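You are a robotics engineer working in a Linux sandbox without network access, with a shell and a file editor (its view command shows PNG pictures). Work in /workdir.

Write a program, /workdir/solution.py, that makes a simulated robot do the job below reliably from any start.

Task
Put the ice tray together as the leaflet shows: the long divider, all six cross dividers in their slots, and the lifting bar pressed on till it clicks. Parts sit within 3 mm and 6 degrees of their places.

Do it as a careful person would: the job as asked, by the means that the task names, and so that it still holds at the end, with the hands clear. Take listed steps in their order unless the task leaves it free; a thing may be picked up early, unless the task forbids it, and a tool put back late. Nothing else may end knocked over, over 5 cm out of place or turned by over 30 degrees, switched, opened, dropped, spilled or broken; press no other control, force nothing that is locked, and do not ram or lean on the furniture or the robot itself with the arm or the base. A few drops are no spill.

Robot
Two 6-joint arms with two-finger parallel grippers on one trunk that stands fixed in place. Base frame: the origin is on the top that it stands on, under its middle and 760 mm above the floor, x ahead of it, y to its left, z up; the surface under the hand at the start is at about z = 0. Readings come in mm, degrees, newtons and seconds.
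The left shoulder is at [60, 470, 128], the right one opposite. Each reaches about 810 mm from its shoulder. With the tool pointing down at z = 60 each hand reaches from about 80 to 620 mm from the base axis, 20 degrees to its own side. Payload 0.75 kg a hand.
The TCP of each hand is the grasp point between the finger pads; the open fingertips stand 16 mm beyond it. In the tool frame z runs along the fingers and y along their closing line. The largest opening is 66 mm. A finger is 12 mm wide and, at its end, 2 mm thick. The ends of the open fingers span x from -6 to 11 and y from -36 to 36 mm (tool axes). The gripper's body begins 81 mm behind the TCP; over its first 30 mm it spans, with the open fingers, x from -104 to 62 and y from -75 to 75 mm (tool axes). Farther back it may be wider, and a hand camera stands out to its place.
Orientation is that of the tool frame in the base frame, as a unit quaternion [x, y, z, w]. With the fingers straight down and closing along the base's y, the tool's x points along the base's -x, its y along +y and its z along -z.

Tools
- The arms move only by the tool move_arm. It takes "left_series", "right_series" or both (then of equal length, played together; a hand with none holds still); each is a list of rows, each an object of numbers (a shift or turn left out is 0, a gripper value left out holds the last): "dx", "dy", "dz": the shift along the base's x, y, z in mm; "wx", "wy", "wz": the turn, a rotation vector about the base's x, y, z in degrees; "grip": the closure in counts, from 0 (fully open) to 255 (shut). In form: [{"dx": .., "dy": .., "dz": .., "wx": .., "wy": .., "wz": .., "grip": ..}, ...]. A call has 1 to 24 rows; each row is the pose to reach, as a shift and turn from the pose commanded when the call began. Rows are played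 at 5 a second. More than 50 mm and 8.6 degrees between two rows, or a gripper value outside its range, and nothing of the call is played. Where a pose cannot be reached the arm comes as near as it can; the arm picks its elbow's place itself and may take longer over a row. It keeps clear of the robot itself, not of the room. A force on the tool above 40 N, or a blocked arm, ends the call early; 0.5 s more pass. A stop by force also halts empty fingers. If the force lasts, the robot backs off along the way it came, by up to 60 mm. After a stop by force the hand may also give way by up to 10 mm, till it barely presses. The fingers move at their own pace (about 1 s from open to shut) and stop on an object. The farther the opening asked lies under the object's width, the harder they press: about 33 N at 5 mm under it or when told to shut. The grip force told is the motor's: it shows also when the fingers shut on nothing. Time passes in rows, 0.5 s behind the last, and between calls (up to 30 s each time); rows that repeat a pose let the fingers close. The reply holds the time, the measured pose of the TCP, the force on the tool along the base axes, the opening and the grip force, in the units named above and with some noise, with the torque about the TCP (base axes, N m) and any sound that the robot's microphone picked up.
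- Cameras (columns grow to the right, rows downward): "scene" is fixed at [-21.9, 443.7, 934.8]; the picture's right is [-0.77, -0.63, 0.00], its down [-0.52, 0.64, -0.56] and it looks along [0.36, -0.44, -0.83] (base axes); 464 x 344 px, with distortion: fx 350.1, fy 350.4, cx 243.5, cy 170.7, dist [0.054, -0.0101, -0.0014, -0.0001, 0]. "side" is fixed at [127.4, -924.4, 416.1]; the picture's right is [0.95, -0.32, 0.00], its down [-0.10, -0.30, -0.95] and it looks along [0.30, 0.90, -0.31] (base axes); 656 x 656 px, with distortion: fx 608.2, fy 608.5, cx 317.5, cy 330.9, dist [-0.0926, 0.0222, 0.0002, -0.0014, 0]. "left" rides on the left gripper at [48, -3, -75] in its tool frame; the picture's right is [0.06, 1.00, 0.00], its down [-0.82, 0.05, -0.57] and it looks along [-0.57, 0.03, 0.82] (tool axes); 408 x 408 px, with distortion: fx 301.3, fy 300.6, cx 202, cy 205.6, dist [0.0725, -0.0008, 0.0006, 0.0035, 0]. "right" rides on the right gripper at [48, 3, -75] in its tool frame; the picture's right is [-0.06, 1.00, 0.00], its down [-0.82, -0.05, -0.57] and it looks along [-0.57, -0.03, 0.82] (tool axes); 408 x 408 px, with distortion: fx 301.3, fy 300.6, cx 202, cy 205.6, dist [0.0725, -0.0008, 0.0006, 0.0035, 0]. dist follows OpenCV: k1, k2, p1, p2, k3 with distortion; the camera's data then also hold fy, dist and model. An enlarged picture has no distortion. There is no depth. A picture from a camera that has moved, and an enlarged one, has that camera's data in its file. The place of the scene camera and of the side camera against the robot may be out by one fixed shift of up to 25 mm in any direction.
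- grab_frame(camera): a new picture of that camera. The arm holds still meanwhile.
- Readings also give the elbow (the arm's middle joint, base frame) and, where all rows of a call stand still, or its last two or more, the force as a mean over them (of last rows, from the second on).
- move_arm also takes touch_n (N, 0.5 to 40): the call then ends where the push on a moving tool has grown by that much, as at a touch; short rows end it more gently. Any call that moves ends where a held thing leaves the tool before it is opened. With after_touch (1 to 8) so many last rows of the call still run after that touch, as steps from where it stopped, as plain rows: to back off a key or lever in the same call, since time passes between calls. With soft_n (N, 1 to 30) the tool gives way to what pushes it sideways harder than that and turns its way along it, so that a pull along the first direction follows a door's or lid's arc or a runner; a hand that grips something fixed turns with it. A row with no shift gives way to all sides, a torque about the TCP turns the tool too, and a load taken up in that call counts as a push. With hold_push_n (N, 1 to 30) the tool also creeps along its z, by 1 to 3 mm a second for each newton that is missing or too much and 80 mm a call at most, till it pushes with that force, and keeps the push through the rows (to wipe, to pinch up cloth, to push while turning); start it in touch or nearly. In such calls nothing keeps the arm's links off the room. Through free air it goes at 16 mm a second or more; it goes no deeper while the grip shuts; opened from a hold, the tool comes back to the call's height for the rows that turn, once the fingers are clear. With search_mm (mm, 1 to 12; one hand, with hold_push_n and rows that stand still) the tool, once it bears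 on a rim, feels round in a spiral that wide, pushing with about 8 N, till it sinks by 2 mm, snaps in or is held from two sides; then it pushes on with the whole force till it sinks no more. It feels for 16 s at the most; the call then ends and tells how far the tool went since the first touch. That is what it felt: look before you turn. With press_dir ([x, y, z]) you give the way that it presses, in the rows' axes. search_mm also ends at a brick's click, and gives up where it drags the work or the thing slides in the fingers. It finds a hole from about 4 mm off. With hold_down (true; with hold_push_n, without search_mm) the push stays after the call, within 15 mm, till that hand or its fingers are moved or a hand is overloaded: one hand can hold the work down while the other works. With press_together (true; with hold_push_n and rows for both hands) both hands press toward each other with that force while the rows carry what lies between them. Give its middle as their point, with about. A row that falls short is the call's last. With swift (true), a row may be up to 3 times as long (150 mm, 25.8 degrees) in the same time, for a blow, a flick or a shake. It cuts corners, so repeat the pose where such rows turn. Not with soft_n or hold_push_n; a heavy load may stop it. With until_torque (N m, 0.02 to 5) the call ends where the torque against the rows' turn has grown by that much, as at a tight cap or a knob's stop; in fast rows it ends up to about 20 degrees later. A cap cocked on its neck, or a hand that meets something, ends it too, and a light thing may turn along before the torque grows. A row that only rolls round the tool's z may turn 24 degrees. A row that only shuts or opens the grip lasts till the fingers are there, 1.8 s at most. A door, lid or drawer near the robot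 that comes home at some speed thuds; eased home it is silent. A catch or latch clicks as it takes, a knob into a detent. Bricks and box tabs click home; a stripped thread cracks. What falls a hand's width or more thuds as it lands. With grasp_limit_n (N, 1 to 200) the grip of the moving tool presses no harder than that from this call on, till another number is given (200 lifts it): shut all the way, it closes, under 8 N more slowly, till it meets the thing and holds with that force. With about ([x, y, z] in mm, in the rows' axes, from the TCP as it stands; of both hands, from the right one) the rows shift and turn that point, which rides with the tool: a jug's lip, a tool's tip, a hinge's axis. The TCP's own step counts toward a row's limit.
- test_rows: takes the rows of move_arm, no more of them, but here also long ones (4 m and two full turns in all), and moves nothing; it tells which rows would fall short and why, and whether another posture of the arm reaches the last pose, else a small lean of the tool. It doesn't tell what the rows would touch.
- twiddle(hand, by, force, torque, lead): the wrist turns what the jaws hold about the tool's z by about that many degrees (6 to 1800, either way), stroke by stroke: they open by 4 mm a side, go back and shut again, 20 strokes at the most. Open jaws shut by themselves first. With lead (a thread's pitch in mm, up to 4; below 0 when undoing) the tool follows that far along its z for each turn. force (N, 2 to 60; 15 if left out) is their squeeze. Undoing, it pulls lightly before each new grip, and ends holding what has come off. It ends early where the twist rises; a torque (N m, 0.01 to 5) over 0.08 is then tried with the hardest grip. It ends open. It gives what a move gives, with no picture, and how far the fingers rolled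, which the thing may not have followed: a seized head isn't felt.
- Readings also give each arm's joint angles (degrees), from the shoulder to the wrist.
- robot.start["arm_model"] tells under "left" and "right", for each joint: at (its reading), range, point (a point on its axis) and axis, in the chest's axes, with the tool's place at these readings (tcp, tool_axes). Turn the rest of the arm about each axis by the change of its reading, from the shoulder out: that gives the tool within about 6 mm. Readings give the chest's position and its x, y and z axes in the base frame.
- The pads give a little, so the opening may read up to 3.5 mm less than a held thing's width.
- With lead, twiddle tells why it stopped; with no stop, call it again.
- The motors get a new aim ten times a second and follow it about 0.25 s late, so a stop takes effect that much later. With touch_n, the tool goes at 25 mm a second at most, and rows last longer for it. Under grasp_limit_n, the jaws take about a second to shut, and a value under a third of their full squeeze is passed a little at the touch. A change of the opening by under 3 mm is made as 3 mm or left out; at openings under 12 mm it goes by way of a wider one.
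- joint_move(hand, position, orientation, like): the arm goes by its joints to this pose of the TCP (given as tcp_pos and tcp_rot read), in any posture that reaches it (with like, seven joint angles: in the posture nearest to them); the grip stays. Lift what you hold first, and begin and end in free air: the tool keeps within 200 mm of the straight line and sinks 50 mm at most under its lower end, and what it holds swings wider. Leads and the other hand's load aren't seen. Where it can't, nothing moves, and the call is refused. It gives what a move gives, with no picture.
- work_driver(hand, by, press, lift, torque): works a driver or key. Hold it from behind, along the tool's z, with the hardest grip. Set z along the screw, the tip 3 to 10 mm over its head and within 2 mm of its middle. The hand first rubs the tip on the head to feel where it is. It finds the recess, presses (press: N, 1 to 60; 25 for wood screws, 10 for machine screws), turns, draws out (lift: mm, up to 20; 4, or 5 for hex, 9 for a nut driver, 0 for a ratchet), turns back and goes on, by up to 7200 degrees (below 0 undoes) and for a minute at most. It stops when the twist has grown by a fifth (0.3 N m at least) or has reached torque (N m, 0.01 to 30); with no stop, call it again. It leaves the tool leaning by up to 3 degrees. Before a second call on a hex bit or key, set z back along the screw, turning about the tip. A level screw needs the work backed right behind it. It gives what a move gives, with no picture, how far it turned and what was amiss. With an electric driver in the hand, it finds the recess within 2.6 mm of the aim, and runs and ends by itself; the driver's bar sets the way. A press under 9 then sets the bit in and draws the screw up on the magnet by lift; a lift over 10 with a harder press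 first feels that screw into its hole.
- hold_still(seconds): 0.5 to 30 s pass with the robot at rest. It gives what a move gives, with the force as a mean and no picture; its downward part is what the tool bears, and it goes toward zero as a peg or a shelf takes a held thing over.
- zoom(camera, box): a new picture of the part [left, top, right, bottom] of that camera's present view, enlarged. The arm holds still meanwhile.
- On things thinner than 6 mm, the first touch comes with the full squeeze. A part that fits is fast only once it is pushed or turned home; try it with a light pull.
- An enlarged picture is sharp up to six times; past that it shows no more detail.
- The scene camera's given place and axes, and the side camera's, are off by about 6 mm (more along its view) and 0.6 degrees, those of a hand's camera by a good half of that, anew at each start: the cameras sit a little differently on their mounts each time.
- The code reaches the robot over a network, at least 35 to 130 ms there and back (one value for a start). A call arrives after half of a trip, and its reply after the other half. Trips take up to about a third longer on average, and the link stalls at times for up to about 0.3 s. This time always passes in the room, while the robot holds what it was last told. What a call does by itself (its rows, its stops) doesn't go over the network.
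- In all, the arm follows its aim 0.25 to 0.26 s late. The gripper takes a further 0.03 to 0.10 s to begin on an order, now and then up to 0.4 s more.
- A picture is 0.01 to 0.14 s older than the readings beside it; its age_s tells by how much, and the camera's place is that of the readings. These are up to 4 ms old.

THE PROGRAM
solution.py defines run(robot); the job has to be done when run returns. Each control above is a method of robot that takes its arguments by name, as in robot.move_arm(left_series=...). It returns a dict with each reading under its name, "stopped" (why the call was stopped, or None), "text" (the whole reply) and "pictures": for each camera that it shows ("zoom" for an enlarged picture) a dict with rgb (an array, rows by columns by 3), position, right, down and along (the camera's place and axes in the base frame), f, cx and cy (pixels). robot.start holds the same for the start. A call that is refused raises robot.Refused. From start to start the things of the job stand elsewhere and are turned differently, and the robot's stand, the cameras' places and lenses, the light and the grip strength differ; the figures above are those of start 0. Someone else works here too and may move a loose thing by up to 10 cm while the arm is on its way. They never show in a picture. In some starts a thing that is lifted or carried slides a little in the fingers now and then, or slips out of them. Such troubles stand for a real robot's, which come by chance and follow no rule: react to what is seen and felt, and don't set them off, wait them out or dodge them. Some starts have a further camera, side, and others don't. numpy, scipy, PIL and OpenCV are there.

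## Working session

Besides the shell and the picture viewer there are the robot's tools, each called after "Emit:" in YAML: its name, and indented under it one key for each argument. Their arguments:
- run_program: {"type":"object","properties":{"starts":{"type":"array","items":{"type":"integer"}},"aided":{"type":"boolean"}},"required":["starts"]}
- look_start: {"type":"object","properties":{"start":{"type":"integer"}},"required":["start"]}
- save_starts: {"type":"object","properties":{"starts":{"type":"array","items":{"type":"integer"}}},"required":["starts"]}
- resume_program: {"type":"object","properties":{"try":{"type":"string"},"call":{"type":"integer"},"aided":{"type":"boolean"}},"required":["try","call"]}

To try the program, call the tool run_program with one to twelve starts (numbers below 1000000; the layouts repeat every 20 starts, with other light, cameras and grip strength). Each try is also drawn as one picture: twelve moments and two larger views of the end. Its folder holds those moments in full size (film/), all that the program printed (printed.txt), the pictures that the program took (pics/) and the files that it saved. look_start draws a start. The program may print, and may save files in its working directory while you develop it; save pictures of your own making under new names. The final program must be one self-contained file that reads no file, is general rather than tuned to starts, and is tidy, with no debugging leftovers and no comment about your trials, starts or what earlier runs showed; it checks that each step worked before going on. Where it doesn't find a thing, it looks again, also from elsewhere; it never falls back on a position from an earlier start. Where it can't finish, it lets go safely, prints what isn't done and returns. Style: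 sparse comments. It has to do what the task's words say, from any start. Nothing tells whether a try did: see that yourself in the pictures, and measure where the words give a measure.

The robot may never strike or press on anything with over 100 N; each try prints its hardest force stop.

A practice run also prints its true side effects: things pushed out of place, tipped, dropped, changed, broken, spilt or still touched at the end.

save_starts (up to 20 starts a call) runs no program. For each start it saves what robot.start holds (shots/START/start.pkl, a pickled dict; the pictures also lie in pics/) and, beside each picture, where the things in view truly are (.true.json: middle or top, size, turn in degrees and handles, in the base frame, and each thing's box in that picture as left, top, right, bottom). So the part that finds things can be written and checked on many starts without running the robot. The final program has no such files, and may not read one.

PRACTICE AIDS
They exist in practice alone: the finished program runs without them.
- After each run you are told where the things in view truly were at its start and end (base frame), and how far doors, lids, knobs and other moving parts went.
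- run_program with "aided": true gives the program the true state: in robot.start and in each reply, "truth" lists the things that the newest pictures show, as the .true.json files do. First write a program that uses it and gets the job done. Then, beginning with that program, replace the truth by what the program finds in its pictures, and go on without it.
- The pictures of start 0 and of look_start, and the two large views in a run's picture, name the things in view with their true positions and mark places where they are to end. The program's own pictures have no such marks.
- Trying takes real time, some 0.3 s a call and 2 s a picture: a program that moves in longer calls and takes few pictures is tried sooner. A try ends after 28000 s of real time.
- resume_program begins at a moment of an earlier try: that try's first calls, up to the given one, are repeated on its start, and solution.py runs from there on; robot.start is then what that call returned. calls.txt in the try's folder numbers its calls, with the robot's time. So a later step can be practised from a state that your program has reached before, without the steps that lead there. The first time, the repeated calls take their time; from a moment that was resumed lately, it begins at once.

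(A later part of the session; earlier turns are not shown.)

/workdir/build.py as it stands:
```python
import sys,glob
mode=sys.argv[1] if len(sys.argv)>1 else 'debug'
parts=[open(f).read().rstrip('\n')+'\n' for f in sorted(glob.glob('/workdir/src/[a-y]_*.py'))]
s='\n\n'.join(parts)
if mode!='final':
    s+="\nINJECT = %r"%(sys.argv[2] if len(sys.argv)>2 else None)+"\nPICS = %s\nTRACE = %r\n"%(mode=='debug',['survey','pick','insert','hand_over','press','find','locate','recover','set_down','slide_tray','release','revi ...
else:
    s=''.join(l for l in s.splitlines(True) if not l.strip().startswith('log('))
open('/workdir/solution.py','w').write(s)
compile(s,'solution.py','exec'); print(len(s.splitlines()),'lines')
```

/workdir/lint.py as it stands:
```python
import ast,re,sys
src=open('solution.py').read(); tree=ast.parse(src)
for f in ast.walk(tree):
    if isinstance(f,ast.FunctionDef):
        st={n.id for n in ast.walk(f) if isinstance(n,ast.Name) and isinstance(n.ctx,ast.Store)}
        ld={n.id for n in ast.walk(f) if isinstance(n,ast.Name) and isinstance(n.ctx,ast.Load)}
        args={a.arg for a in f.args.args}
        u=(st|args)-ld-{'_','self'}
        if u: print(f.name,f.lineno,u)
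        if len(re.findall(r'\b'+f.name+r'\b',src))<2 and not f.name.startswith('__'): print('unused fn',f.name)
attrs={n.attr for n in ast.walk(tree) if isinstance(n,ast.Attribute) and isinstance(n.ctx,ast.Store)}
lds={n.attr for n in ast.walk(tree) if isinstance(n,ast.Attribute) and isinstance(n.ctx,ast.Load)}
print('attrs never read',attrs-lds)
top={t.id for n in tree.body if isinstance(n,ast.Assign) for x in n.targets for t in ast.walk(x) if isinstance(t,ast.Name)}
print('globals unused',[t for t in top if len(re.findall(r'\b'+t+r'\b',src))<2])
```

View /workdir/runs/044_start137/film.png

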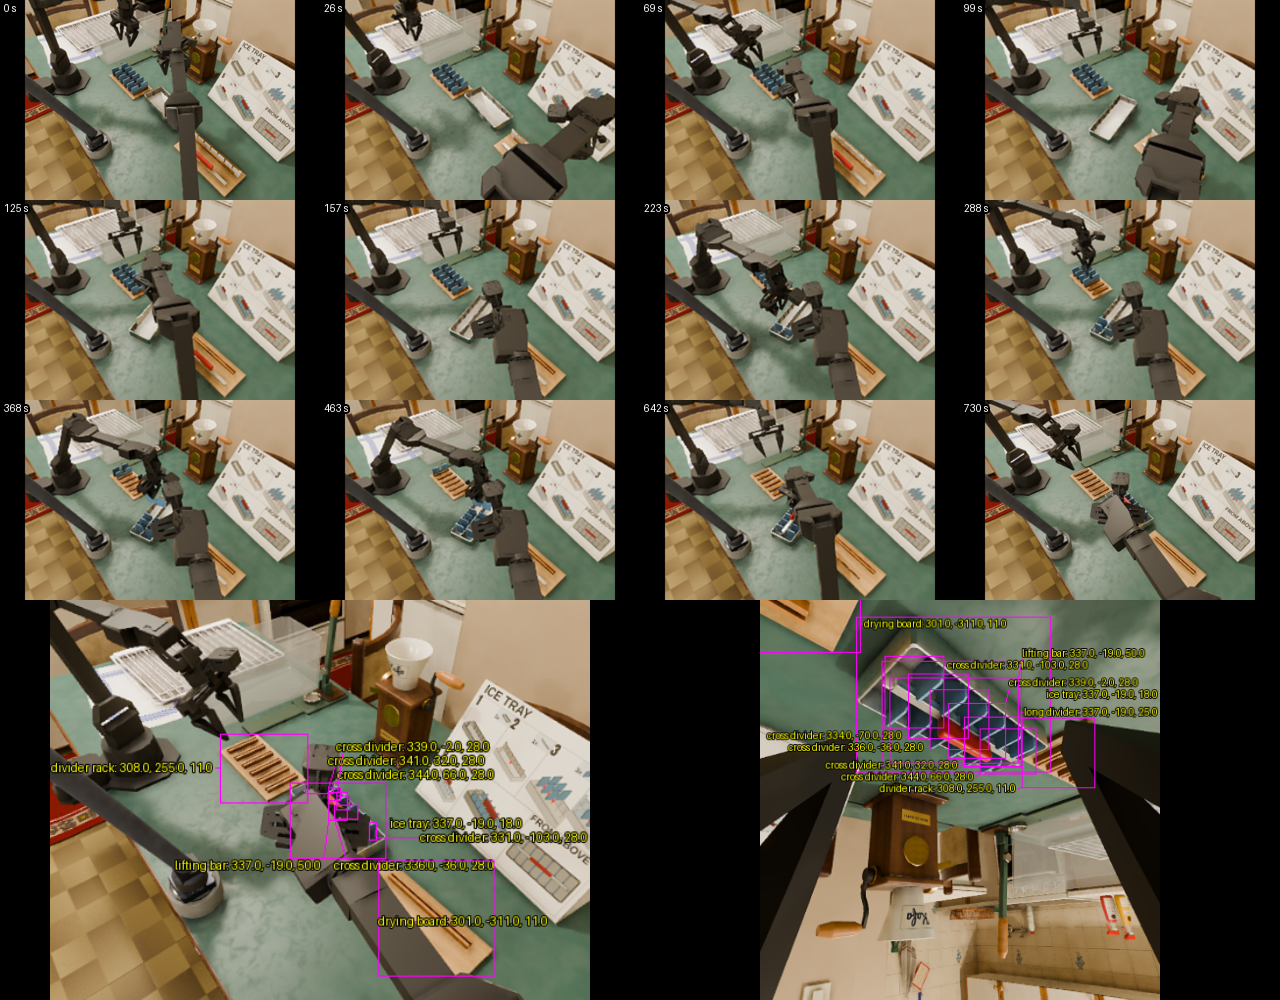

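```bash
cd /workdir && grep -v '^\[.*\] m[0-9]' runs/044_start137/log.txt | sed -n 1,40p; rm -rf old/src_044 && cp -r src old/src_044 && python3 build.py final && python3 lint.py; awk 'length>125{print FILENAME": "FNR": "length}' solution.py; grep -n -E "log\(|open\(\"|INJECT|TRACE|truth" solution.py | head
```

```text
[  0   0.0] plan {}
[  0   0.0] > survey
[  4   1.9] > find board 
[  7   6.5] > find rack 
[ 10  10.5] > find tray 
[ 13  15.9] > locate lifting bar
[ 21  33.9] inspect [0.74, 0.75, 0.53, 0.46, 0.32, 0.48, 0.6, 0.72, 0.48] (array([ 266.7, -316. ,   18.7]), array([-0.1, -0.1, 10. ]))
[ 24  51.5] > find tray 
[ 24  51.5] distance right 222 38
[ 28  54.8] > slide_tray 
[ 29  57.5] distance right 39 8
[ 32  64.7] distance right 29 29
[ 33  66.7] distance right 35 35
[ 34  67.6] distance right 35 35
[ 35  68.6] distance right 35 35
[ 36  69.6] distance right 35 35
[ 39  70.5] distance right 35 35
[ 42  73.4] distance right 39 39
[ 46  79.1] gap 2.6 3
[ 47  82.1] behind [-1.6 -1.  -0. ] [-1.5 -5.9  0.4]
[ 51  86.5] distance left 0 -7
[ 51  86.5] distance right 0 0
[ 51  86.5] stand aside right
[ 54  94.2] > pick long divider
[ 54  94.2] grasp long divider (-9.7, 'right', 0, False, array([-3.2,  0. , 33. ])) (-9.3, 'right', 0, False, array([ 3.2,  0. , 33. ]))
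[ 68 112.5] at grasp [-1.4  0.2 -0.4 -0.3  0.2 -0.3]
[ 70 114.5] gap 1.8 3.0
[ 73 117.2] in hand [-0.2 -0.1 -1.  -0.3  0.9  0. ]
[ 73 117.2] > insert long divider
[ 80 127.4] error [ 1.4 -0.6 52.4 -0.1 -0.9  0.7] [ 0.8 -0.1 -0.  -0.2  0.4  0. ]
[ 85 133.2] error [-0.2  0.1 38.2  0.2  0.2  0.2] [ 0.8 -0.1 -0.  -0.2  0.6  0. ]
[ 89 142.0] error [-0.  -0.2 17.9 -0.2  0.3 -0.2] [ 0.7 -0.   0.  -0.1  0.7  0. ]
[ 92 145.5] error [-0.4 -0.2 -0.6  0.3  0.3 -0.1] [ 0.6  0.  -0.2  0.2  0.9  0. ]
[ 92 145.5] > release long divider
[ 97 151.3] seated (True, array([-0.3, -0.1, -0.5, -0.2,  0.2,  0. ]))
[ 97 151.3] grasp cross divider 1 (-9.7, 'left', 0, False, array([16. , -0. , 41.7])) (-9.3, 'left', 0, False, array([-16. ,   0. ,  41.7]))
[ 97 151.3] > pick cross divider 1
[ 97 151.3] grasp cross divider 1 (-9.7, 'left', 0, False, array([16. , -0. , 41.7])) (-9.3, 'left', 0, False, array([-16. ,   0. ,  41.7]))
[112 176.1] at grasp [ 0.5  0.2 -1.2  2.6 -0.1 -0.2]
[114 178.0] gap 1.8 3.0
1817 lines
attrs never read set()
globals unused []
311:        self.log = np.log(cv2.GaussianBlur(image, (0, 0), 0.7) + 15)
312:        r, g, b = cv2.split(np.log(cv2.GaussianBlur(image, (0, 0), 1.0) + 8))
```

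```bash
cd /workdir && cat src/a_geom.py src/b_shape.py
```

```text
"""Assembles the ice tray: long divider, six cross dividers, lifting bar.

One hand carries a part while the other hand's camera watches. Edge models of
the parts are fitted to the pictures, and the carrying hand is steered by that.
Units: mm, degrees, newtons.
"""
import itertools

import cv2
import numpy as np
from scipy.spatial.transform import Rotation

X, Y, Z = np.eye(3)
DOWN = np.diag([-1.0, 1.0, -1.0])
RAD = np.pi / 180


# ---------------------------------------------------------------- poses

def rot(vector):
    return cv2.Rodrigues(np.asarray(vector, float) * RAD)[0]


def rotvec(R):
    return Rotation.from_matrix(R).as_rotvec(degrees=True)


def pose(p=(0, 0, 0), R=None):
    T = np.eye(4)
    T[:3, 3] = p
    if R is not None:
        T[:3, :3] = R
    return T


def inv(T):
    return pose(-T[:3, :3].T @ T[:3, 3], T[:3, :3].T)


def twist(v):
    return pose(v[:3], rot(v[3:]))


def untwist(T):
    return np.r_[T[:3, 3], rotvec(T[:3, :3])]


def adjoint(T):
    """Carries a small twist from the frame T into the frame that T is given in."""
    R = T[:3, :3]
    return np.block([[R, RAD * np.cross(T[:3, 3], R.T).T], [np.zeros((3, 3)), R]])


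def apply(T, points):
    return np.asarray(points, float) @ T[:3, :3].T + T[:3, 3]


def flat(x, y, yaw, z=0.0):
    return pose((x, y, z), rot(Z * yaw))


def raised(T, height):
    return pose(Z * height) @ T


def heading(v):
    return np.degrees(np.arctan2(v[1], v[0]))


def wrap(angle, period=360.0):
    return (angle + period / 2) % period - period / 2


def unit(v):
    return v / np.maximum(np.linalg.norm(v, axis=-1, keepdims=True), 1e-9)


norm = np.linalg.norm


# ---------------------------------------------------------------- shapes

PALE, BLUE, RED, WOOD, ANY = range(5)


class Shape:
    """Edges to look for, convex solids that hide them, and points on the faces."""

    def __init__(self):
        self.edges, self.solids, self.skin = [], [], []

    def edge(self, a, b, colour, radius=0.0, out=(0, 0, 0), cone=-1.0):
        """A rounded edge shows as an outline only where that faces within cone of out."""
        for side in (1, -1) if radius else (0,):
            self.edges.append(np.r_[a, b, radius * side, out, cone, colour])

    def slab(self, x0, x1, low, high, y0, y1, T):
        """A solid between x0 and x1 under the line high and over the line low."""
        planes = [(-1, 0, 0, x0), (1, 0, 0, -x1), (0, -1, 0, y0), (0, 1, 0, -y1)]
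        for (z0, z1), sign in ((low, -1), (high, 1)):
            slope = (z1 - z0) / (x1 - x0)
            planes.append(sign * np.array([-slope, 0, 1, slope * x0 - z0]) / np.hypot(slope, 1))
        self.solids.append(np.array(planes, float) @ inv(T))

    def box(self, low, high, T=np.eye(4)):
        self.slab(low[0], high[0], (low[2],) * 2, (high[2],) * 2, low[1], high[1], T)

    def prism(self, outline, y0, y1, colour, T=np.eye(4), faces=(0, 1), skin=0.0):
        """An outline in x and z, drawn out along y."""
        P = np.array(outline, float)
        sides = list(zip(P, np.roll(P, -1, 0)))
        for a, b in sides:
            for y in np.array([y0, y1])[list(faces)]:
                self.edge(apply(T, (a[0], y, a[1])), apply(T, (b[0], y, b[1])), colour)
            self.edge(apply(T, (a[0], y0, a[1])), apply(T, (a[0], y1, a[1])), colour)
        cuts = np.unique(P[:, 0].round(4))
        for x0, x1 in zip(cuts, cuts[1:]):
            lines = sorted((tuple(a[1] + (b[1] - a[1]) * (np.array([x0, x1]) - a[0]) / (b[0] - a[0]))
                            for a, b in sides if min(a[0], b[0]) < (x0 + x1) / 2 < max(a[0], b[0])), key=sum)
            for low, high in zip(lines[::2], lines[1::2]):
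                self.slab(x0, x1, low, high, y0, y1, T)
        if skin:
            ring = P.astype(np.float32)
            for x in np.arange(P[:, 0].min() + 2, P[:, 0].max(), skin):
                for z in np.arange(P[:, 1].min() + 2, P[:, 1].max(), skin):
                    if cv2.pointPolygonTest(ring, (x, z), True) > 1.4:
                        self.skin += [(x, y0, z, colour, *-Y), (x, y1, z, colour, *Y)]

    def rounded_box(self, low, high, r, colour, T=np.eye(4)):
        corner = np.array([low, high], float) + [[r], [-r]]
        for axis in range(3):
            j, k = (axis + 1) % 3, (axis + 2) % 3
            for m in (0, 1):
                for n in (0, 1):
                    ends, out = corner.copy(), np.zeros(3)
                    ends[:, j], ends[:, k] = corner[m, j], corner[n, k]
                    out[j], out[k] = 2 * m - 1, 2 * n - 1
                    self.edge(*apply(T, ends), colour, r, T[:3, :3] @ unit(out), 0.7)
        self.box(corner[0] - 0.65 * r, corner[1] + 0.65 * r, T)

    def frustum(self, tip, base, colour):
        """A solid between two rectangles, each given by its corners in order."""
        corners = np.vstack([tip, base])
        planes = []
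        for face in [(0, 1, 2), (4, 5, 6)] + [(k, (k + 1) % 4, k + 4) for k in range(4)]:
            a, b, c = corners[list(face)]
            normal = unit(np.cross(b - a, c - a))
            normal *= np.sign(normal @ (a - corners.mean(0)))
            planes.append(np.r_[normal, -normal @ a])
        self.solids.append(planes)
        for k in range(4):
            self.edge(tip[k], tip[(k + 1) % 4], colour)
            self.edge(tip[k], base[k], colour)

    def done(self, spacing=1.5, favour=0.0):
        """Spreads points along the edges; favour gives short edges more than their share."""
        self.edges, self.solids = np.array(self.edges).reshape(-1, 12), np.array(self.solids, np.float32)
        self.skin = np.array(self.skin).reshape(-1, 7)
        length = norm(self.edges[:, 3:6] - self.edges[:, :3], axis=1)
        share = (20 / np.maximum(length, 10)) ** favour * np.where(self.edges[:, 11] == ANY, 0.4, 1)
        counts = np.maximum((length / spacing * share).round().astype(int), 1)
        self.owner = np.repeat(np.arange(len(counts)), counts)
        along, edges = np.concatenate([[]] + [(np.arange(n) + 0.5) / n for n in counts]), self.edges[self.owner]
        self.points = edges[:, :3] + (edges[:, 3:6] - edges[:, :3]) * along[:, None]
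        self.span = (length / counts)[self.owner]
        return self


def mirrored(half):
    return half + [(-x, z) for x, z in half[::-1]]


def rectangle(x0, x1, y0, y1):
    return [(x0, y0), (x1, y0), (x1, y1), (x0, y1)]


# Each thing has its origin under its middle, x along its length and z up.
FLOOR = 4.0
SLOTS = (np.arange(6) - 2.5) * 34
RACK_SLOTS = (np.arange(6) - 2.5) * 38


def tray_shape():
    s = Shape()
    walls = [(121.8, 49.6, 44.15, 48.3, SLOTS), (49.6, 121.8, 115.1, 120.1, [0])] * 2
    for k, (length, rim, front, wall, slots) in enumerate(walls):
        T = flat(0, 0, 90 * k)
        s.edge(*apply(T, [(5 - length, rim, 34.8), (length - 5, rim, 34.8)]), PALE, 1.2, Z, -0.1)
        s.box((-length, rim - 0.85, 0), (length, rim + 0.85, 35.6), T)
        for x in slots:
            for side in (1, -1):
                inner, outer = x + 1.75 * side, x + 5.1 * side
                rib = [(inner, FLOOR), (outer, FLOOR), (outer, 33.7), (inner, 28.4)]
                s.prism(rib, front, wall, PALE, T, faces=(0,))
                s.edge(*apply(T, [(outer, wall, 33.7), (inner, wall, 28.4)]), PALE)
    s.box((-121.8, -49.6, 0), (121.8, 49.6, FLOOR - 0.3))
    return s.done()


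def long_shape():
    half = [(114.5, 0), (119.5, 5), (119.5, 42), (110.7, 42), (108.2, 37.3), (108.2, 34)]
    for x in SLOTS[:2:-1]:
        half += [(x + 3.5, 34), (x + 1.75, 30), (x + 1.75, 17), (x - 1.75, 17), (x - 1.75, 30), (x - 3.5, 34)]
    s = Shape()
    s.prism(mirrored(half), -1.5, 1.5, PALE, skin=6)
    return s.done()


def cross_shape():
    half = [(1.85, 17.2), (1.85, 4.5), (4, 0), (42.6, 0), (47.3, 4.8), (47.3, 44.5), (44.5, 47.7),
            (10.3, 47.7), (7.5, 42.7), (7.5, 26.7)]
    s = Shape()
    s.prism(mirrored(half), -1.5, 1.5, BLUE, skin=5)
    return s.done()


def bar_shape():
    s = Shape()
    s.prism(mirrored([(1.7, 6), (1.7, 3.5), (3.7, 0), (6, 0), (6, 10.1)]), -108, 108, ANY, flat(0, 0, 90))
    s.box((-108, -6, 6), (108, 6, 10.1))
    s.rounded_box((-43.9, -6, 8), (43.9, 6, 36), 3, RED)
    for x in np.arange(-38, 39, 5):
        s.skin += [(x, 6 * k, z, RED, *Y * k) for k in (1, -1) for z in (15, 20, 26, 32)] + [(x, 0, 36, RED, *Z)]
    return s.done(1.2, 0.55)


def rack_shape():
    s = Shape()
    s.rounded_box((-120, -60, 0), (120, 60, 10), 1.9, WOOD)
    for x in RACK_SLOTS:
        for x0 in (x + 2, x - 7.8):
            s.prism(rectangle(x0, x0 + 5.8, 10, 21.2), -44.6, 44.6, WOOD)
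    return s.done(2.5)


def board_shape():
    s = Shape()
    s.rounded_box((-130, -60, 0), (130, 60, 10), 1.9, WOOD)
    for y0 in (31.9, 22.2):
        s.prism(rectangle(-90, 90, 10, 21.2), y0, y0 + 5.9, WOOD)
    s.prism(rectangle(-72, 72, 10, 21.6), -31.4, -28.6, WOOD)
    return s.done(2.5)


def finger_shape(side):
    s = Shape()
    tip = np.c_[rectangle(-1.8, 8.2, 0.33 * side, 1.8 * side), [16] * 4]
    base = np.c_[rectangle(-13.8, 21.35, 1.66 * side, 20 * side), [-40] * 4]
    s.frustum(tip, base, ANY)
    s.box((-20, min(3 * side, 28 * side), -81), (27, max(3 * side, 28 * side), -42))
    return s.done(0.4)


def palm_shape():
    s = Shape()
    s.box((-60, -75, -140), (62, 75, -88))
    return s.done()
```

```bash
cd /workdir && cat src/c_vision.py src/d_belief.py
```

```text
# ---------------------------------------------------------------- pictures

class Node:
    """A frame that rides on its parent and may carry a shape."""
    depth_error = 0.0  # how much more than usual one picture may misjudge its distance

    def __init__(self, T=np.eye(4), parent=None, shape=None, name=""):
        self.T, self.parent, self.shape, self.name = np.array(T), parent, shape, name

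    def world(self):
        return self.T if self.parent is None else self.parent.world() @ self.T

    def rides_on(self, node):
        return self is node or (self.parent is not None and self.parent.rides_on(node))

    def attach(self, parent):
        T = self.world()
        self.parent, self.T = parent, T if parent is None else inv(parent.world()) @ T

    def motion(self, frame):
        """How a nudge moves this node, as a twist of the given frame."""
        return adjoint(inv(frame) @ self.world())

    def nudge(self, step):
        self.T = self.T @ twist(step)


def ramp(x, a, b):
    return np.clip((x - a) / (b - a), 0, 1)


def sample(image, uv):
    """Bilinear look-up at an array of pixel positions with shape (n, m, 2)."""
    uv = uv.astype(np.float32)
    return cv2.remap(image, uv[..., 0], uv[..., 1], cv2.INTER_LINEAR, borderMode=cv2.BORDER_REPLICATE)


def camera_pose(picture):
    u, _, vt = np.linalg.svd(np.array([picture[k] for k in ("right", "down", "along")], float).T)
    return pose(picture["position"], u @ vt)


class View:
    """An undistorted picture with its colour classes and edge maps."""
    BINS = 12

    def __init__(self, picture, camera):
        self.camera, self.rgb = camera, np.asarray(picture["rgb"])
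        self.f, self.centre = picture["f"], np.array([picture["cx"], picture["cy"]]) - 0.5
        self.size = np.array(self.rgb.shape[1::-1])
        image = self.rgb.astype(np.float32)
        self.log = np.log(cv2.GaussianBlur(image, (0, 0), 0.7) + 15)
        r, g, b = cv2.split(np.log(cv2.GaussianBlur(image, (0, 0), 1.0) + 8))
        warm, cool = r - g, b - g
        blue = ramp(cool, -0.08, -0.01) * ramp(cool - warm, -0.04, 0.06)
        hue = (np.exp(warm) - 1) / np.maximum(np.exp(warm) - np.exp(cool), 1e-3)
        shaded_red = ramp(warm, 0.66, 0.78) * ramp(hue, 0.54, 0.6)
        red = np.maximum(ramp(warm, 0.25, 0.4) * ramp(hue, 0.64, 0.76), shaded_red)
        wood = ramp(warm, 0.05, 0.14) * ramp(-cool, 0.1, 0.2) * (1 - red)
        lit = ramp(np.maximum(np.maximum(r, g), b), 3.7, 4.1)
        green = ramp(-warm, 0.0, 0.08) * (1 - blue)
        pale = (1 - green) * (1 - blue) * (1 - red) * (1 - 0.8 * ramp(warm - cool, 0.5, 0.7)) * lit
        self.colours = [pale, blue, red, wood, np.ones_like(lit)]
        self.near = [cv2.dilate(c, np.ones((5, 5), np.uint8)) for c in self.colours]
        self.near[RED] *= cv2.dilate(1 - red, np.ones((5, 5), np.uint8))
        self.clear, self._distances = np.ones(lit.shape, np.uint8), {}

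    def eye(self):
        return self.camera.world()[:3, 3]

    def project(self, points):
        P = apply(inv(self.camera.world()), points)
        return P[..., :2] / np.maximum(P[..., 2:], 1.0) * self.f + self.centre, P[..., 2]

    def shows(self, uv, depth, margin=3):
        ij = np.clip(uv + 0.5, 0, self.size - 1).astype(int)
        inside = np.all((uv >= margin) & (uv < self.size - 1 - margin), axis=-1) & (depth > 15)
        return inside & (self.clear[ij[..., 1], ij[..., 0]] > 0)

    def blank(self, points):
        """Leaves out what lies within the outline of these points."""
        uv, depth = self.project(points)
        if depth.min() > 5:
            cv2.fillConvexPoly(self.clear, cv2.convexHull(uv.round().astype(np.int32)), 0)
            self._distances = {}

    def blank_edges(self, sight):
        """Leaves out the edges that a known body accounts for."""
        for uv in sight.pixels()[0][sight.borne_out() > 0.5] if len(sight.P) else ():
            cv2.circle(self.clear, tuple(uv.round().astype(int)), 2, 0, -1)
        self._distances = {}

    def distances(self, colour):
        """Per direction, the distance to the nearest edge that borders on this colour."""
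        if colour not in self._distances:
            smooth = cv2.GaussianBlur(self.log, (0, 0), 0.7)
            gx, gy = cv2.Sobel(smooth, -1, 1, 0) / 8, cv2.Sobel(smooth, -1, 0, 1) / 8
            xx, xy, yy = (gx * gx).sum(2), (gx * gy).sum(2), (gy * gy).sum(2)
            angle, size = 0.5 * np.arctan2(2 * xy, xx - yy), np.sqrt(xx + yy)
            grid = np.dstack(np.meshgrid(np.arange(self.size[0]), np.arange(self.size[1])))
            step = np.dstack([np.cos(angle), np.sin(angle)])
            ridge = (size >= sample(size, grid + step)) & (size >= sample(size, grid - step))
            ridge &= (size > max(0.03, 3 * np.median(size))) & (self.near[colour] > 0.4) & (self.clear > 0)
            maps = []
            for k in range(self.BINS):
                own = ridge & (np.abs(wrap(angle - k * np.pi / self.BINS, np.pi)) < 0.27)
                maps.append(np.minimum(cv2.distanceTransform((~own).astype(np.uint8), cv2.DIST_L2, 3), 99))
            self._distances[colour] = np.array(maps)
        return self._distances[colour]

    def rectangles(self, image, patch, area, masks, count=3):
        """The likeliest level patches (length, width, height) of a map within area, as poses on the table."""
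        pitch, (x0, x1, y0, y1), (*size, height) = 4.0, area, patch
        xs, ys = (np.arange(a - 160, b + 160, pitch) for a, b in ((x0, x1), (y0, y1)))
        points = np.dstack(np.meshgrid(xs, ys, [height], indexing="ij"))
        uv, depth = self.project(points)
        seen = self.shows(uv, depth)
        seen[seen] = ~hidden(self.eye(), 1.3 * points[seen] - 0.3 * self.eye(), masks)
        plan = (sample(image, uv) * 2 - 1) * seen
        reach = int(np.hypot(*size) / 2 / pitch) + 5
        grid = np.dstack(np.mgrid[-reach:reach + 1, -reach:reach + 1]) * pitch
        yaws, scores = np.arange(0, 180, 5), []
        for yaw in yaws:
            out = (np.abs(grid @ rot(Z * yaw)[:2, :2]) - np.array(size) / 2).max(2)
            inside, ring = out < 0, (out > 2) & (out < 16)
            kernel = inside / inside.sum() - 0.8 * ring / ring.sum()
            scores.append(cv2.filter2D(plan.astype(np.float32), -1, kernel, borderType=cv2.BORDER_CONSTANT))
        scores = np.array(scores) * ((xs >= x0) & (xs <= x1))[:, None] * ((ys >= y0) & (ys <= y1))
        found = []
        for _ in range(count):
            k, i, j = np.unravel_index(scores.argmax(), scores.shape)
            if scores[k, i, j] < 0.3:
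                break
            found.append(flat(xs[i], ys[j], yaws[k]))
            near = np.hypot(*np.meshgrid(xs - xs[i], ys - ys[j], indexing="ij")) < 25
            scores[(np.abs(wrap(yaws - yaws[k], 180)) < 25)[:, None, None] & near] = 0
        return found


def clearance(points, bodies):
    """About how far these points keep from the solids of the bodies."""
    gaps = [np.inf]
    for body in bodies:
        planes = body.shape.solids
        gaps.append((planes[..., :3] @ apply(inv(body.world()), points).T + planes[..., 3:]).max(1).min())
    return min(gaps)


def hidden(eye, points, bodies):
    """Which points lie behind a solid of these bodies."""
    result = np.zeros(len(points), bool)
    for body in bodies if len(points) else ():
        back, planes = inv(body.world()), body.shape.solids
        c, P = apply(back, eye).astype(np.float32), apply(back, points).astype(np.float32)
        start = planes[..., :3] @ c + planes[..., 3] + 0.08
        rate = ((P - c) @ planes[..., :3].reshape(-1, 3).T).reshape(len(P), -1, 6)
        t = -start / np.where(np.abs(rate) < 1e-6, np.float32(1e-6), rate)
        enter = np.maximum(np.where(rate < 0, t, 0).max(2), 0)
        leave = np.minimum(np.where(rate >= 0, t, 1).min(2), 1)
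        result |= (enter < leave).any(1)
    return result


class Sight:
    """The edge and face points of one body that one view should show."""

    def __init__(self, view, body, scene, count=300):
        self.view, self.body = view, body
        shape, T, eye = body.shape, body.world(), view.eye()
        edges = shape.edges[shape.owner]
        tangent = unit(edges[:, 3:6] - edges[:, :3])
        side = unit(np.cross(tangent, shape.points - apply(inv(T), eye))) * np.sign(edges[:, 6:7])
        P = shape.points + side * np.abs(edges[:, 6:7])
        uv, depth = view.project(apply(T, P))
        step = norm(view.project(apply(T, P + 0.1 * tangent))[0] - uv, axis=1) * 10
        keep = np.flatnonzero(view.shows(uv, depth) & ((side * edges[:, 7:10]).sum(1) >= edges[:, 10])
                              & (step * shape.span > 0.7) & (step * depth > 0.25 * view.f))
        keep = keep[::max(1, len(keep) // (3 * count))]
        keep = keep[~hidden(eye, apply(T, P[keep]), scene)]
        if len(keep) > count:
            keep = keep[np.linspace(0, len(keep) - 1, count).astype(int)]
        self.P, self.tangent, self.colour = P[keep], tangent[keep], edges[keep, 11].astype(int)
        self.extent = np.clip(shape.span[keep], 1.5, 4.5).sum()
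        facing = (unit(apply(inv(T), eye) - shape.skin[:, :3]) * shape.skin[:, 4:]).sum(1) > 0.25
        skin = shape.skin[facing & view.shows(*view.project(apply(T, shape.skin[:, :3])))]
        self.skin = skin[~hidden(eye, apply(T, skin[:, :3]), scene)]

    def pixels(self):
        T = self.body.world()
        uv = self.view.project(apply(T, self.P))[0]
        d = unit(self.view.project(apply(T, self.P + 0.1 * self.tangent))[0] - uv)
        return uv, np.c_[-d[:, 1], d[:, 0]]

    def jacobian(self, node, P):
        """Pixel shift of body points per mm and degree of the node's own axes."""
        C, T, W = self.view.camera.world(), node.world(), apply(self.body.world(), P)
        Q = apply(inv(C), W)
        D = np.zeros((len(W), 2, 3))
        D[:, 0, 0] = D[:, 1, 1] = 1
        D[:, :, 2] = -Q[:, :2] / Q[:, 2:]
        D = D * (self.view.f / Q[:, 2])[:, None, None] @ C[:3, :3].T
        return np.dstack([D @ T[:3, :3], RAD * np.cross((W - T[:3, 3])[:, None], D) @ T[:3, :3]])

    def peaks(self, reach):
        """Offsets and weights of the picture's edges along each point's normal."""
        uv, normal = self.pixels()
        offsets = np.arange(-reach - 1, reach + 1.1, 0.5)
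        line = uv[:, None] + offsets[None, :, None] * normal[:, None]
        side = np.c_[normal[:, 1], -normal[:, 0]][:, None] * 1.2
        profile = sum(sample(self.view.log, line + k * side) for k in (-1, 0, 1)) / 3
        size = norm(profile[:, 2:] - profile[:, :-2], axis=2)
        a, b, c = size[:, :-2], size[:, 1:-1], size[:, 2:]
        at = offsets[2:-2] + 0.25 * (a - c) / np.minimum(a - 2 * b + c, -1e-9)
        weight = np.where((b >= a) & (b > c) & (b > 0.02), b * b / (b * b + 0.06 ** 2), 0)
        line = line[:, 2:-2]
        for colour in np.unique(self.colour):
            own = self.colour == colour
            least = 0.05 if colour == RED else 0.25
            weight[own] *= least + (1 - least) * sample(self.view.near[colour], line[own])
        return np.clip(at, -reach - 1, reach + 1), weight * self.view.shows(line, np.array(99), 1)

    def borne_out(self):
        """For each expected edge point, how well the picture has an edge there."""
        at, weight = self.peaks(2)
        return (ramp(weight, 0.1, 0.4) * ramp(-np.abs(at), -1.6, -0.7)).max(1)

    def filled(self):
        """For each expected face point, how well the picture has its colour there."""
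        uv = self.view.project(apply(self.body.world(), self.skin[:, :3]))[0]
        return sample(self.view.colours[int(self.skin[0, 3])], uv[None])[0] if len(uv) else np.zeros(0)


class Fit:
    """Moves a node till the edges of the bodies on it lie on those of the pictures."""

    def __init__(self, views, node, bodies, scene, spread):
        self.views, self.node, self.bodies, self.scene = views, node, bodies, scene
        self.prior, self.spread, self.firmness = node.T.copy(), spread, np.linalg.inv(spread)
        self.information, self.pull = np.zeros((6, 6)), np.zeros(6)

    def sights(self, count):
        found = [Sight(view, body, self.scene, count) for view in self.views for body in self.bodies]
        return [s for s in found if len(s.P) >= 4]

    def offset(self):
        return untwist(inv(self.prior) @ self.node.T)

    def search(self, seed, rounds=8, draws=1000):
        """Narrows a cloud of guesses down on the best match, from far off."""
        random, spread = np.random.default_rng(seed), self.spread
        for turn in range(rounds):
            if turn % 3 == 0:
                sights = self.sights(max(50, 240 // len(self.bodies)))
            if not sights:
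                break
            steps = random.standard_normal((draws, 6)) @ np.linalg.cholesky(spread).T
            steps[0] = 0
            score, total, widest = np.zeros(draws), 0, 0
            for s in sights:
                uv, normal = s.pixels()
                moves = self.moves(s, s.P, steps)
                width = np.clip(0.4 * np.median((moves[:100] * normal).sum(2).std(0)), 1.2, 12)
                ij = np.clip(uv + moves + 0.5, 0, s.view.size - 1).astype(int)
                bins = np.round(np.arctan2(normal[:, 1], normal[:, 0]) / np.pi * View.BINS).astype(int) % View.BINS
                for colour in np.unique(s.colour):
                    own = s.colour == colour
                    d = s.view.distances(colour)[bins[own], ij[:, own, 1], ij[:, own, 0]]
                    score += (1 / (1 + (d / width) ** 2)).sum(1)
                if len(s.skin) > 3:
                    P = s.skin[::1 + len(s.skin) // 60, :3]
                    at = s.view.project(apply(s.body.world(), P))[0] + self.moves(s, P, steps)
                    score += sample(s.view.colours[int(s.skin[0, 3])], at).mean(1) * 0.5 * len(uv)
                total, widest = total + len(uv), max(widest, width)
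            away = self.offset() + steps
            score = score / total - 0.004 * (away @ self.firmness * away).sum(1)
            best = steps[np.argsort(-score)[:draws // 25]]
            weights = np.linspace(1, 0.1, len(best)) ** 2
            spread = 1.3 * np.cov(best.T, aweights=weights) + 0.08 * spread
            self.node.nudge(np.average(best, 0, weights))
            if widest < 1.3 and turn:
                break

    def moves(self, sight, P, steps):
        return (steps @ sight.jacobian(self.node, P).reshape(-1, 6).T).reshape(len(steps), -1, 2)

    def refine(self, widths=(3, 2, 2, 1.3, 1, 0.8, 0.7, 0.7)):
        """Pulls the edges home; returns how well the pictures bear the bodies out, from 0 to 1."""
        for turn, width in enumerate(widths):
            if turn % 4 == 0:
                sights = self.sights(max(120, 400 // len(self.bodies)))
            H, g = np.zeros((6, 6)), np.zeros(6)
            # neighbouring points share their errors, so many count for less than their number
            share = min(0.5, 70 / max(1, sum(len(s.P) for s in sights)))
            for s in sights:
                at, weight = s.peaks(int(2.5 * width + 1))
                weight = weight * np.exp(-0.5 * (at / width) ** 2)
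                total = weight.sum(1)
                residual = (weight * at).sum(1) / np.maximum(total, 1e-9)
                w = total / (total + 0.25) * share / (0.5 * width) ** 2
                J = (s.jacobian(self.node, s.P) * s.pixels()[1][:, :, None]).sum(1)
                H, g = H + J.T @ (J * w[:, None]), g + J.T @ (w * residual)
            step = np.linalg.solve(H + self.firmness, g - self.firmness @ self.offset())
            self.node.nudge(step)
            self.information, self.pull = H, g - H @ step
        if not sights:
            return 0.0
        edges = np.concatenate([s.borne_out() for s in sights]).mean()
        faces = np.concatenate([s.filled() for s in sights])
        filled = ramp(faces.mean(), 0.2, 0.7) if len(faces) > 8 else 1
        if len(self.bodies) > 1:  # faces in each other's shade lose their colour
            filled = max(filled, ramp(edges, 0.6, 0.72))
        return edges * (1 + filled) / 2 * ramp(sum(s.extent for s in sights) / len(self.views), 15, 60)


# ---------------------------------------------------------------- belief

class Belief:
    """A Kalman filter over the poses of the things, the camera mounts and the joints' offsets."""

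    def __init__(self):
        self.nodes, self.covariance, self.scene = [], np.zeros((0, 0)), []

    def block(self, node):
        if node not in self.nodes:
            self.nodes.append(node)
            self.covariance = np.pad(self.covariance, (0, 6))
        k = 6 * self.nodes.index(node)
        return slice(k, k + 6)

    def doubt(self, node, sigma):
        k = self.block(node)
        self.covariance[k, k] += np.diag(np.square(sigma))

    def reset(self, node, sigma):
        k = self.block(node)
        self.covariance[k], self.covariance[:, k] = 0, 0
        self.doubt(node, sigma)

    def relation(self, node, other):
        """How nudges of all nodes move the one node against the other."""
        signs = [int(node.rides_on(n)) - int(other.rides_on(n)) for n in self.nodes]
        return np.hstack([sign * n.motion(node.world()) if sign else np.zeros((6, 6))
                          for sign, n in zip(signs, self.nodes)])

    def spread(self, node, other):
        H = self.relation(node, other)
        return H @ self.covariance @ H.T

    def match(self, views, node, bodies, good=0.8, tries=3, slack=0.0, scene=None):
        """The best fit of the bodies in the pictures: its quality, the node's pose and the fit."""
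        spread = 2 * self.spread(node, views[0].camera) + np.diag(np.square(np.array([1, 1, 1, .3, .3, .3]) + slack))
        scene = list(dict.fromkeys((scene or self.scene) + bodies))
        prior, best = node.T, (-1.0, node.T, None)
        for seed in range(tries + 1):
            fit = Fit(views, node, bodies, scene, spread)
            if seed:
                fit.search(seed)
            quality, away = fit.refine(), fit.offset()
            quality -= 0.004 * min(away @ fit.firmness @ away, 100)
            if quality > best[0]:
                best = quality, node.T, fit
            node.T = prior
            if seed and best[0] > good:
                break
        return best

    def accept(self, T, fit, vague=0.0):
        """Takes a fit in as a measurement of its node against the camera."""
        node, view = fit.node, fit.views[0]
        noise = np.linalg.inv(fit.information + 1e-4 * np.eye(6))
        seen = untwist(inv(node.T) @ T) + noise @ fit.pull
        ray = np.r_[apply(inv(node.world()), view.eye()), 0, 0, 0]
        ray = 0.002 * ray + node.depth_error * unit(ray)
        noise = noise + np.diag(np.array([0.15, 0.15, 0.15, 0.1, 0.1, 0.1]) + vague) ** 2 + np.outer(ray, ray)
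        H = self.relation(node, view.camera)
        gain = np.linalg.solve(H @ self.covariance @ H.T + noise, H @ self.covariance).T
        for n, step in zip(self.nodes, (gain @ seen).reshape(-1, 6)):
            n.nudge(step)
        rest = np.eye(len(gain)) - gain @ H
        self.covariance = rest @ self.covariance @ rest.T + gain @ noise @ gain.T

    def measure(self, view, node, bodies=None, slack=None, vague=0.0):
        """Updates the node from a picture; slack is how far it may have been shifted unnoticed."""
        bodies = bodies or [node]
        best = self.match([view], node, bodies, 0.8 if len(bodies) > 1 else 0.87)
        if best[0] < 0.62 and slack is not None:
            wider = self.match([view], node, bodies, tries=5, slack=slack)
            if wider[0] > max(0.6, best[0] + 0.1):
                best = wider
                self.doubt(node, slack)
        if best[0] >= 0.5:
            self.accept(*best[1:], vague)
        return best[0] >= 0.5
```

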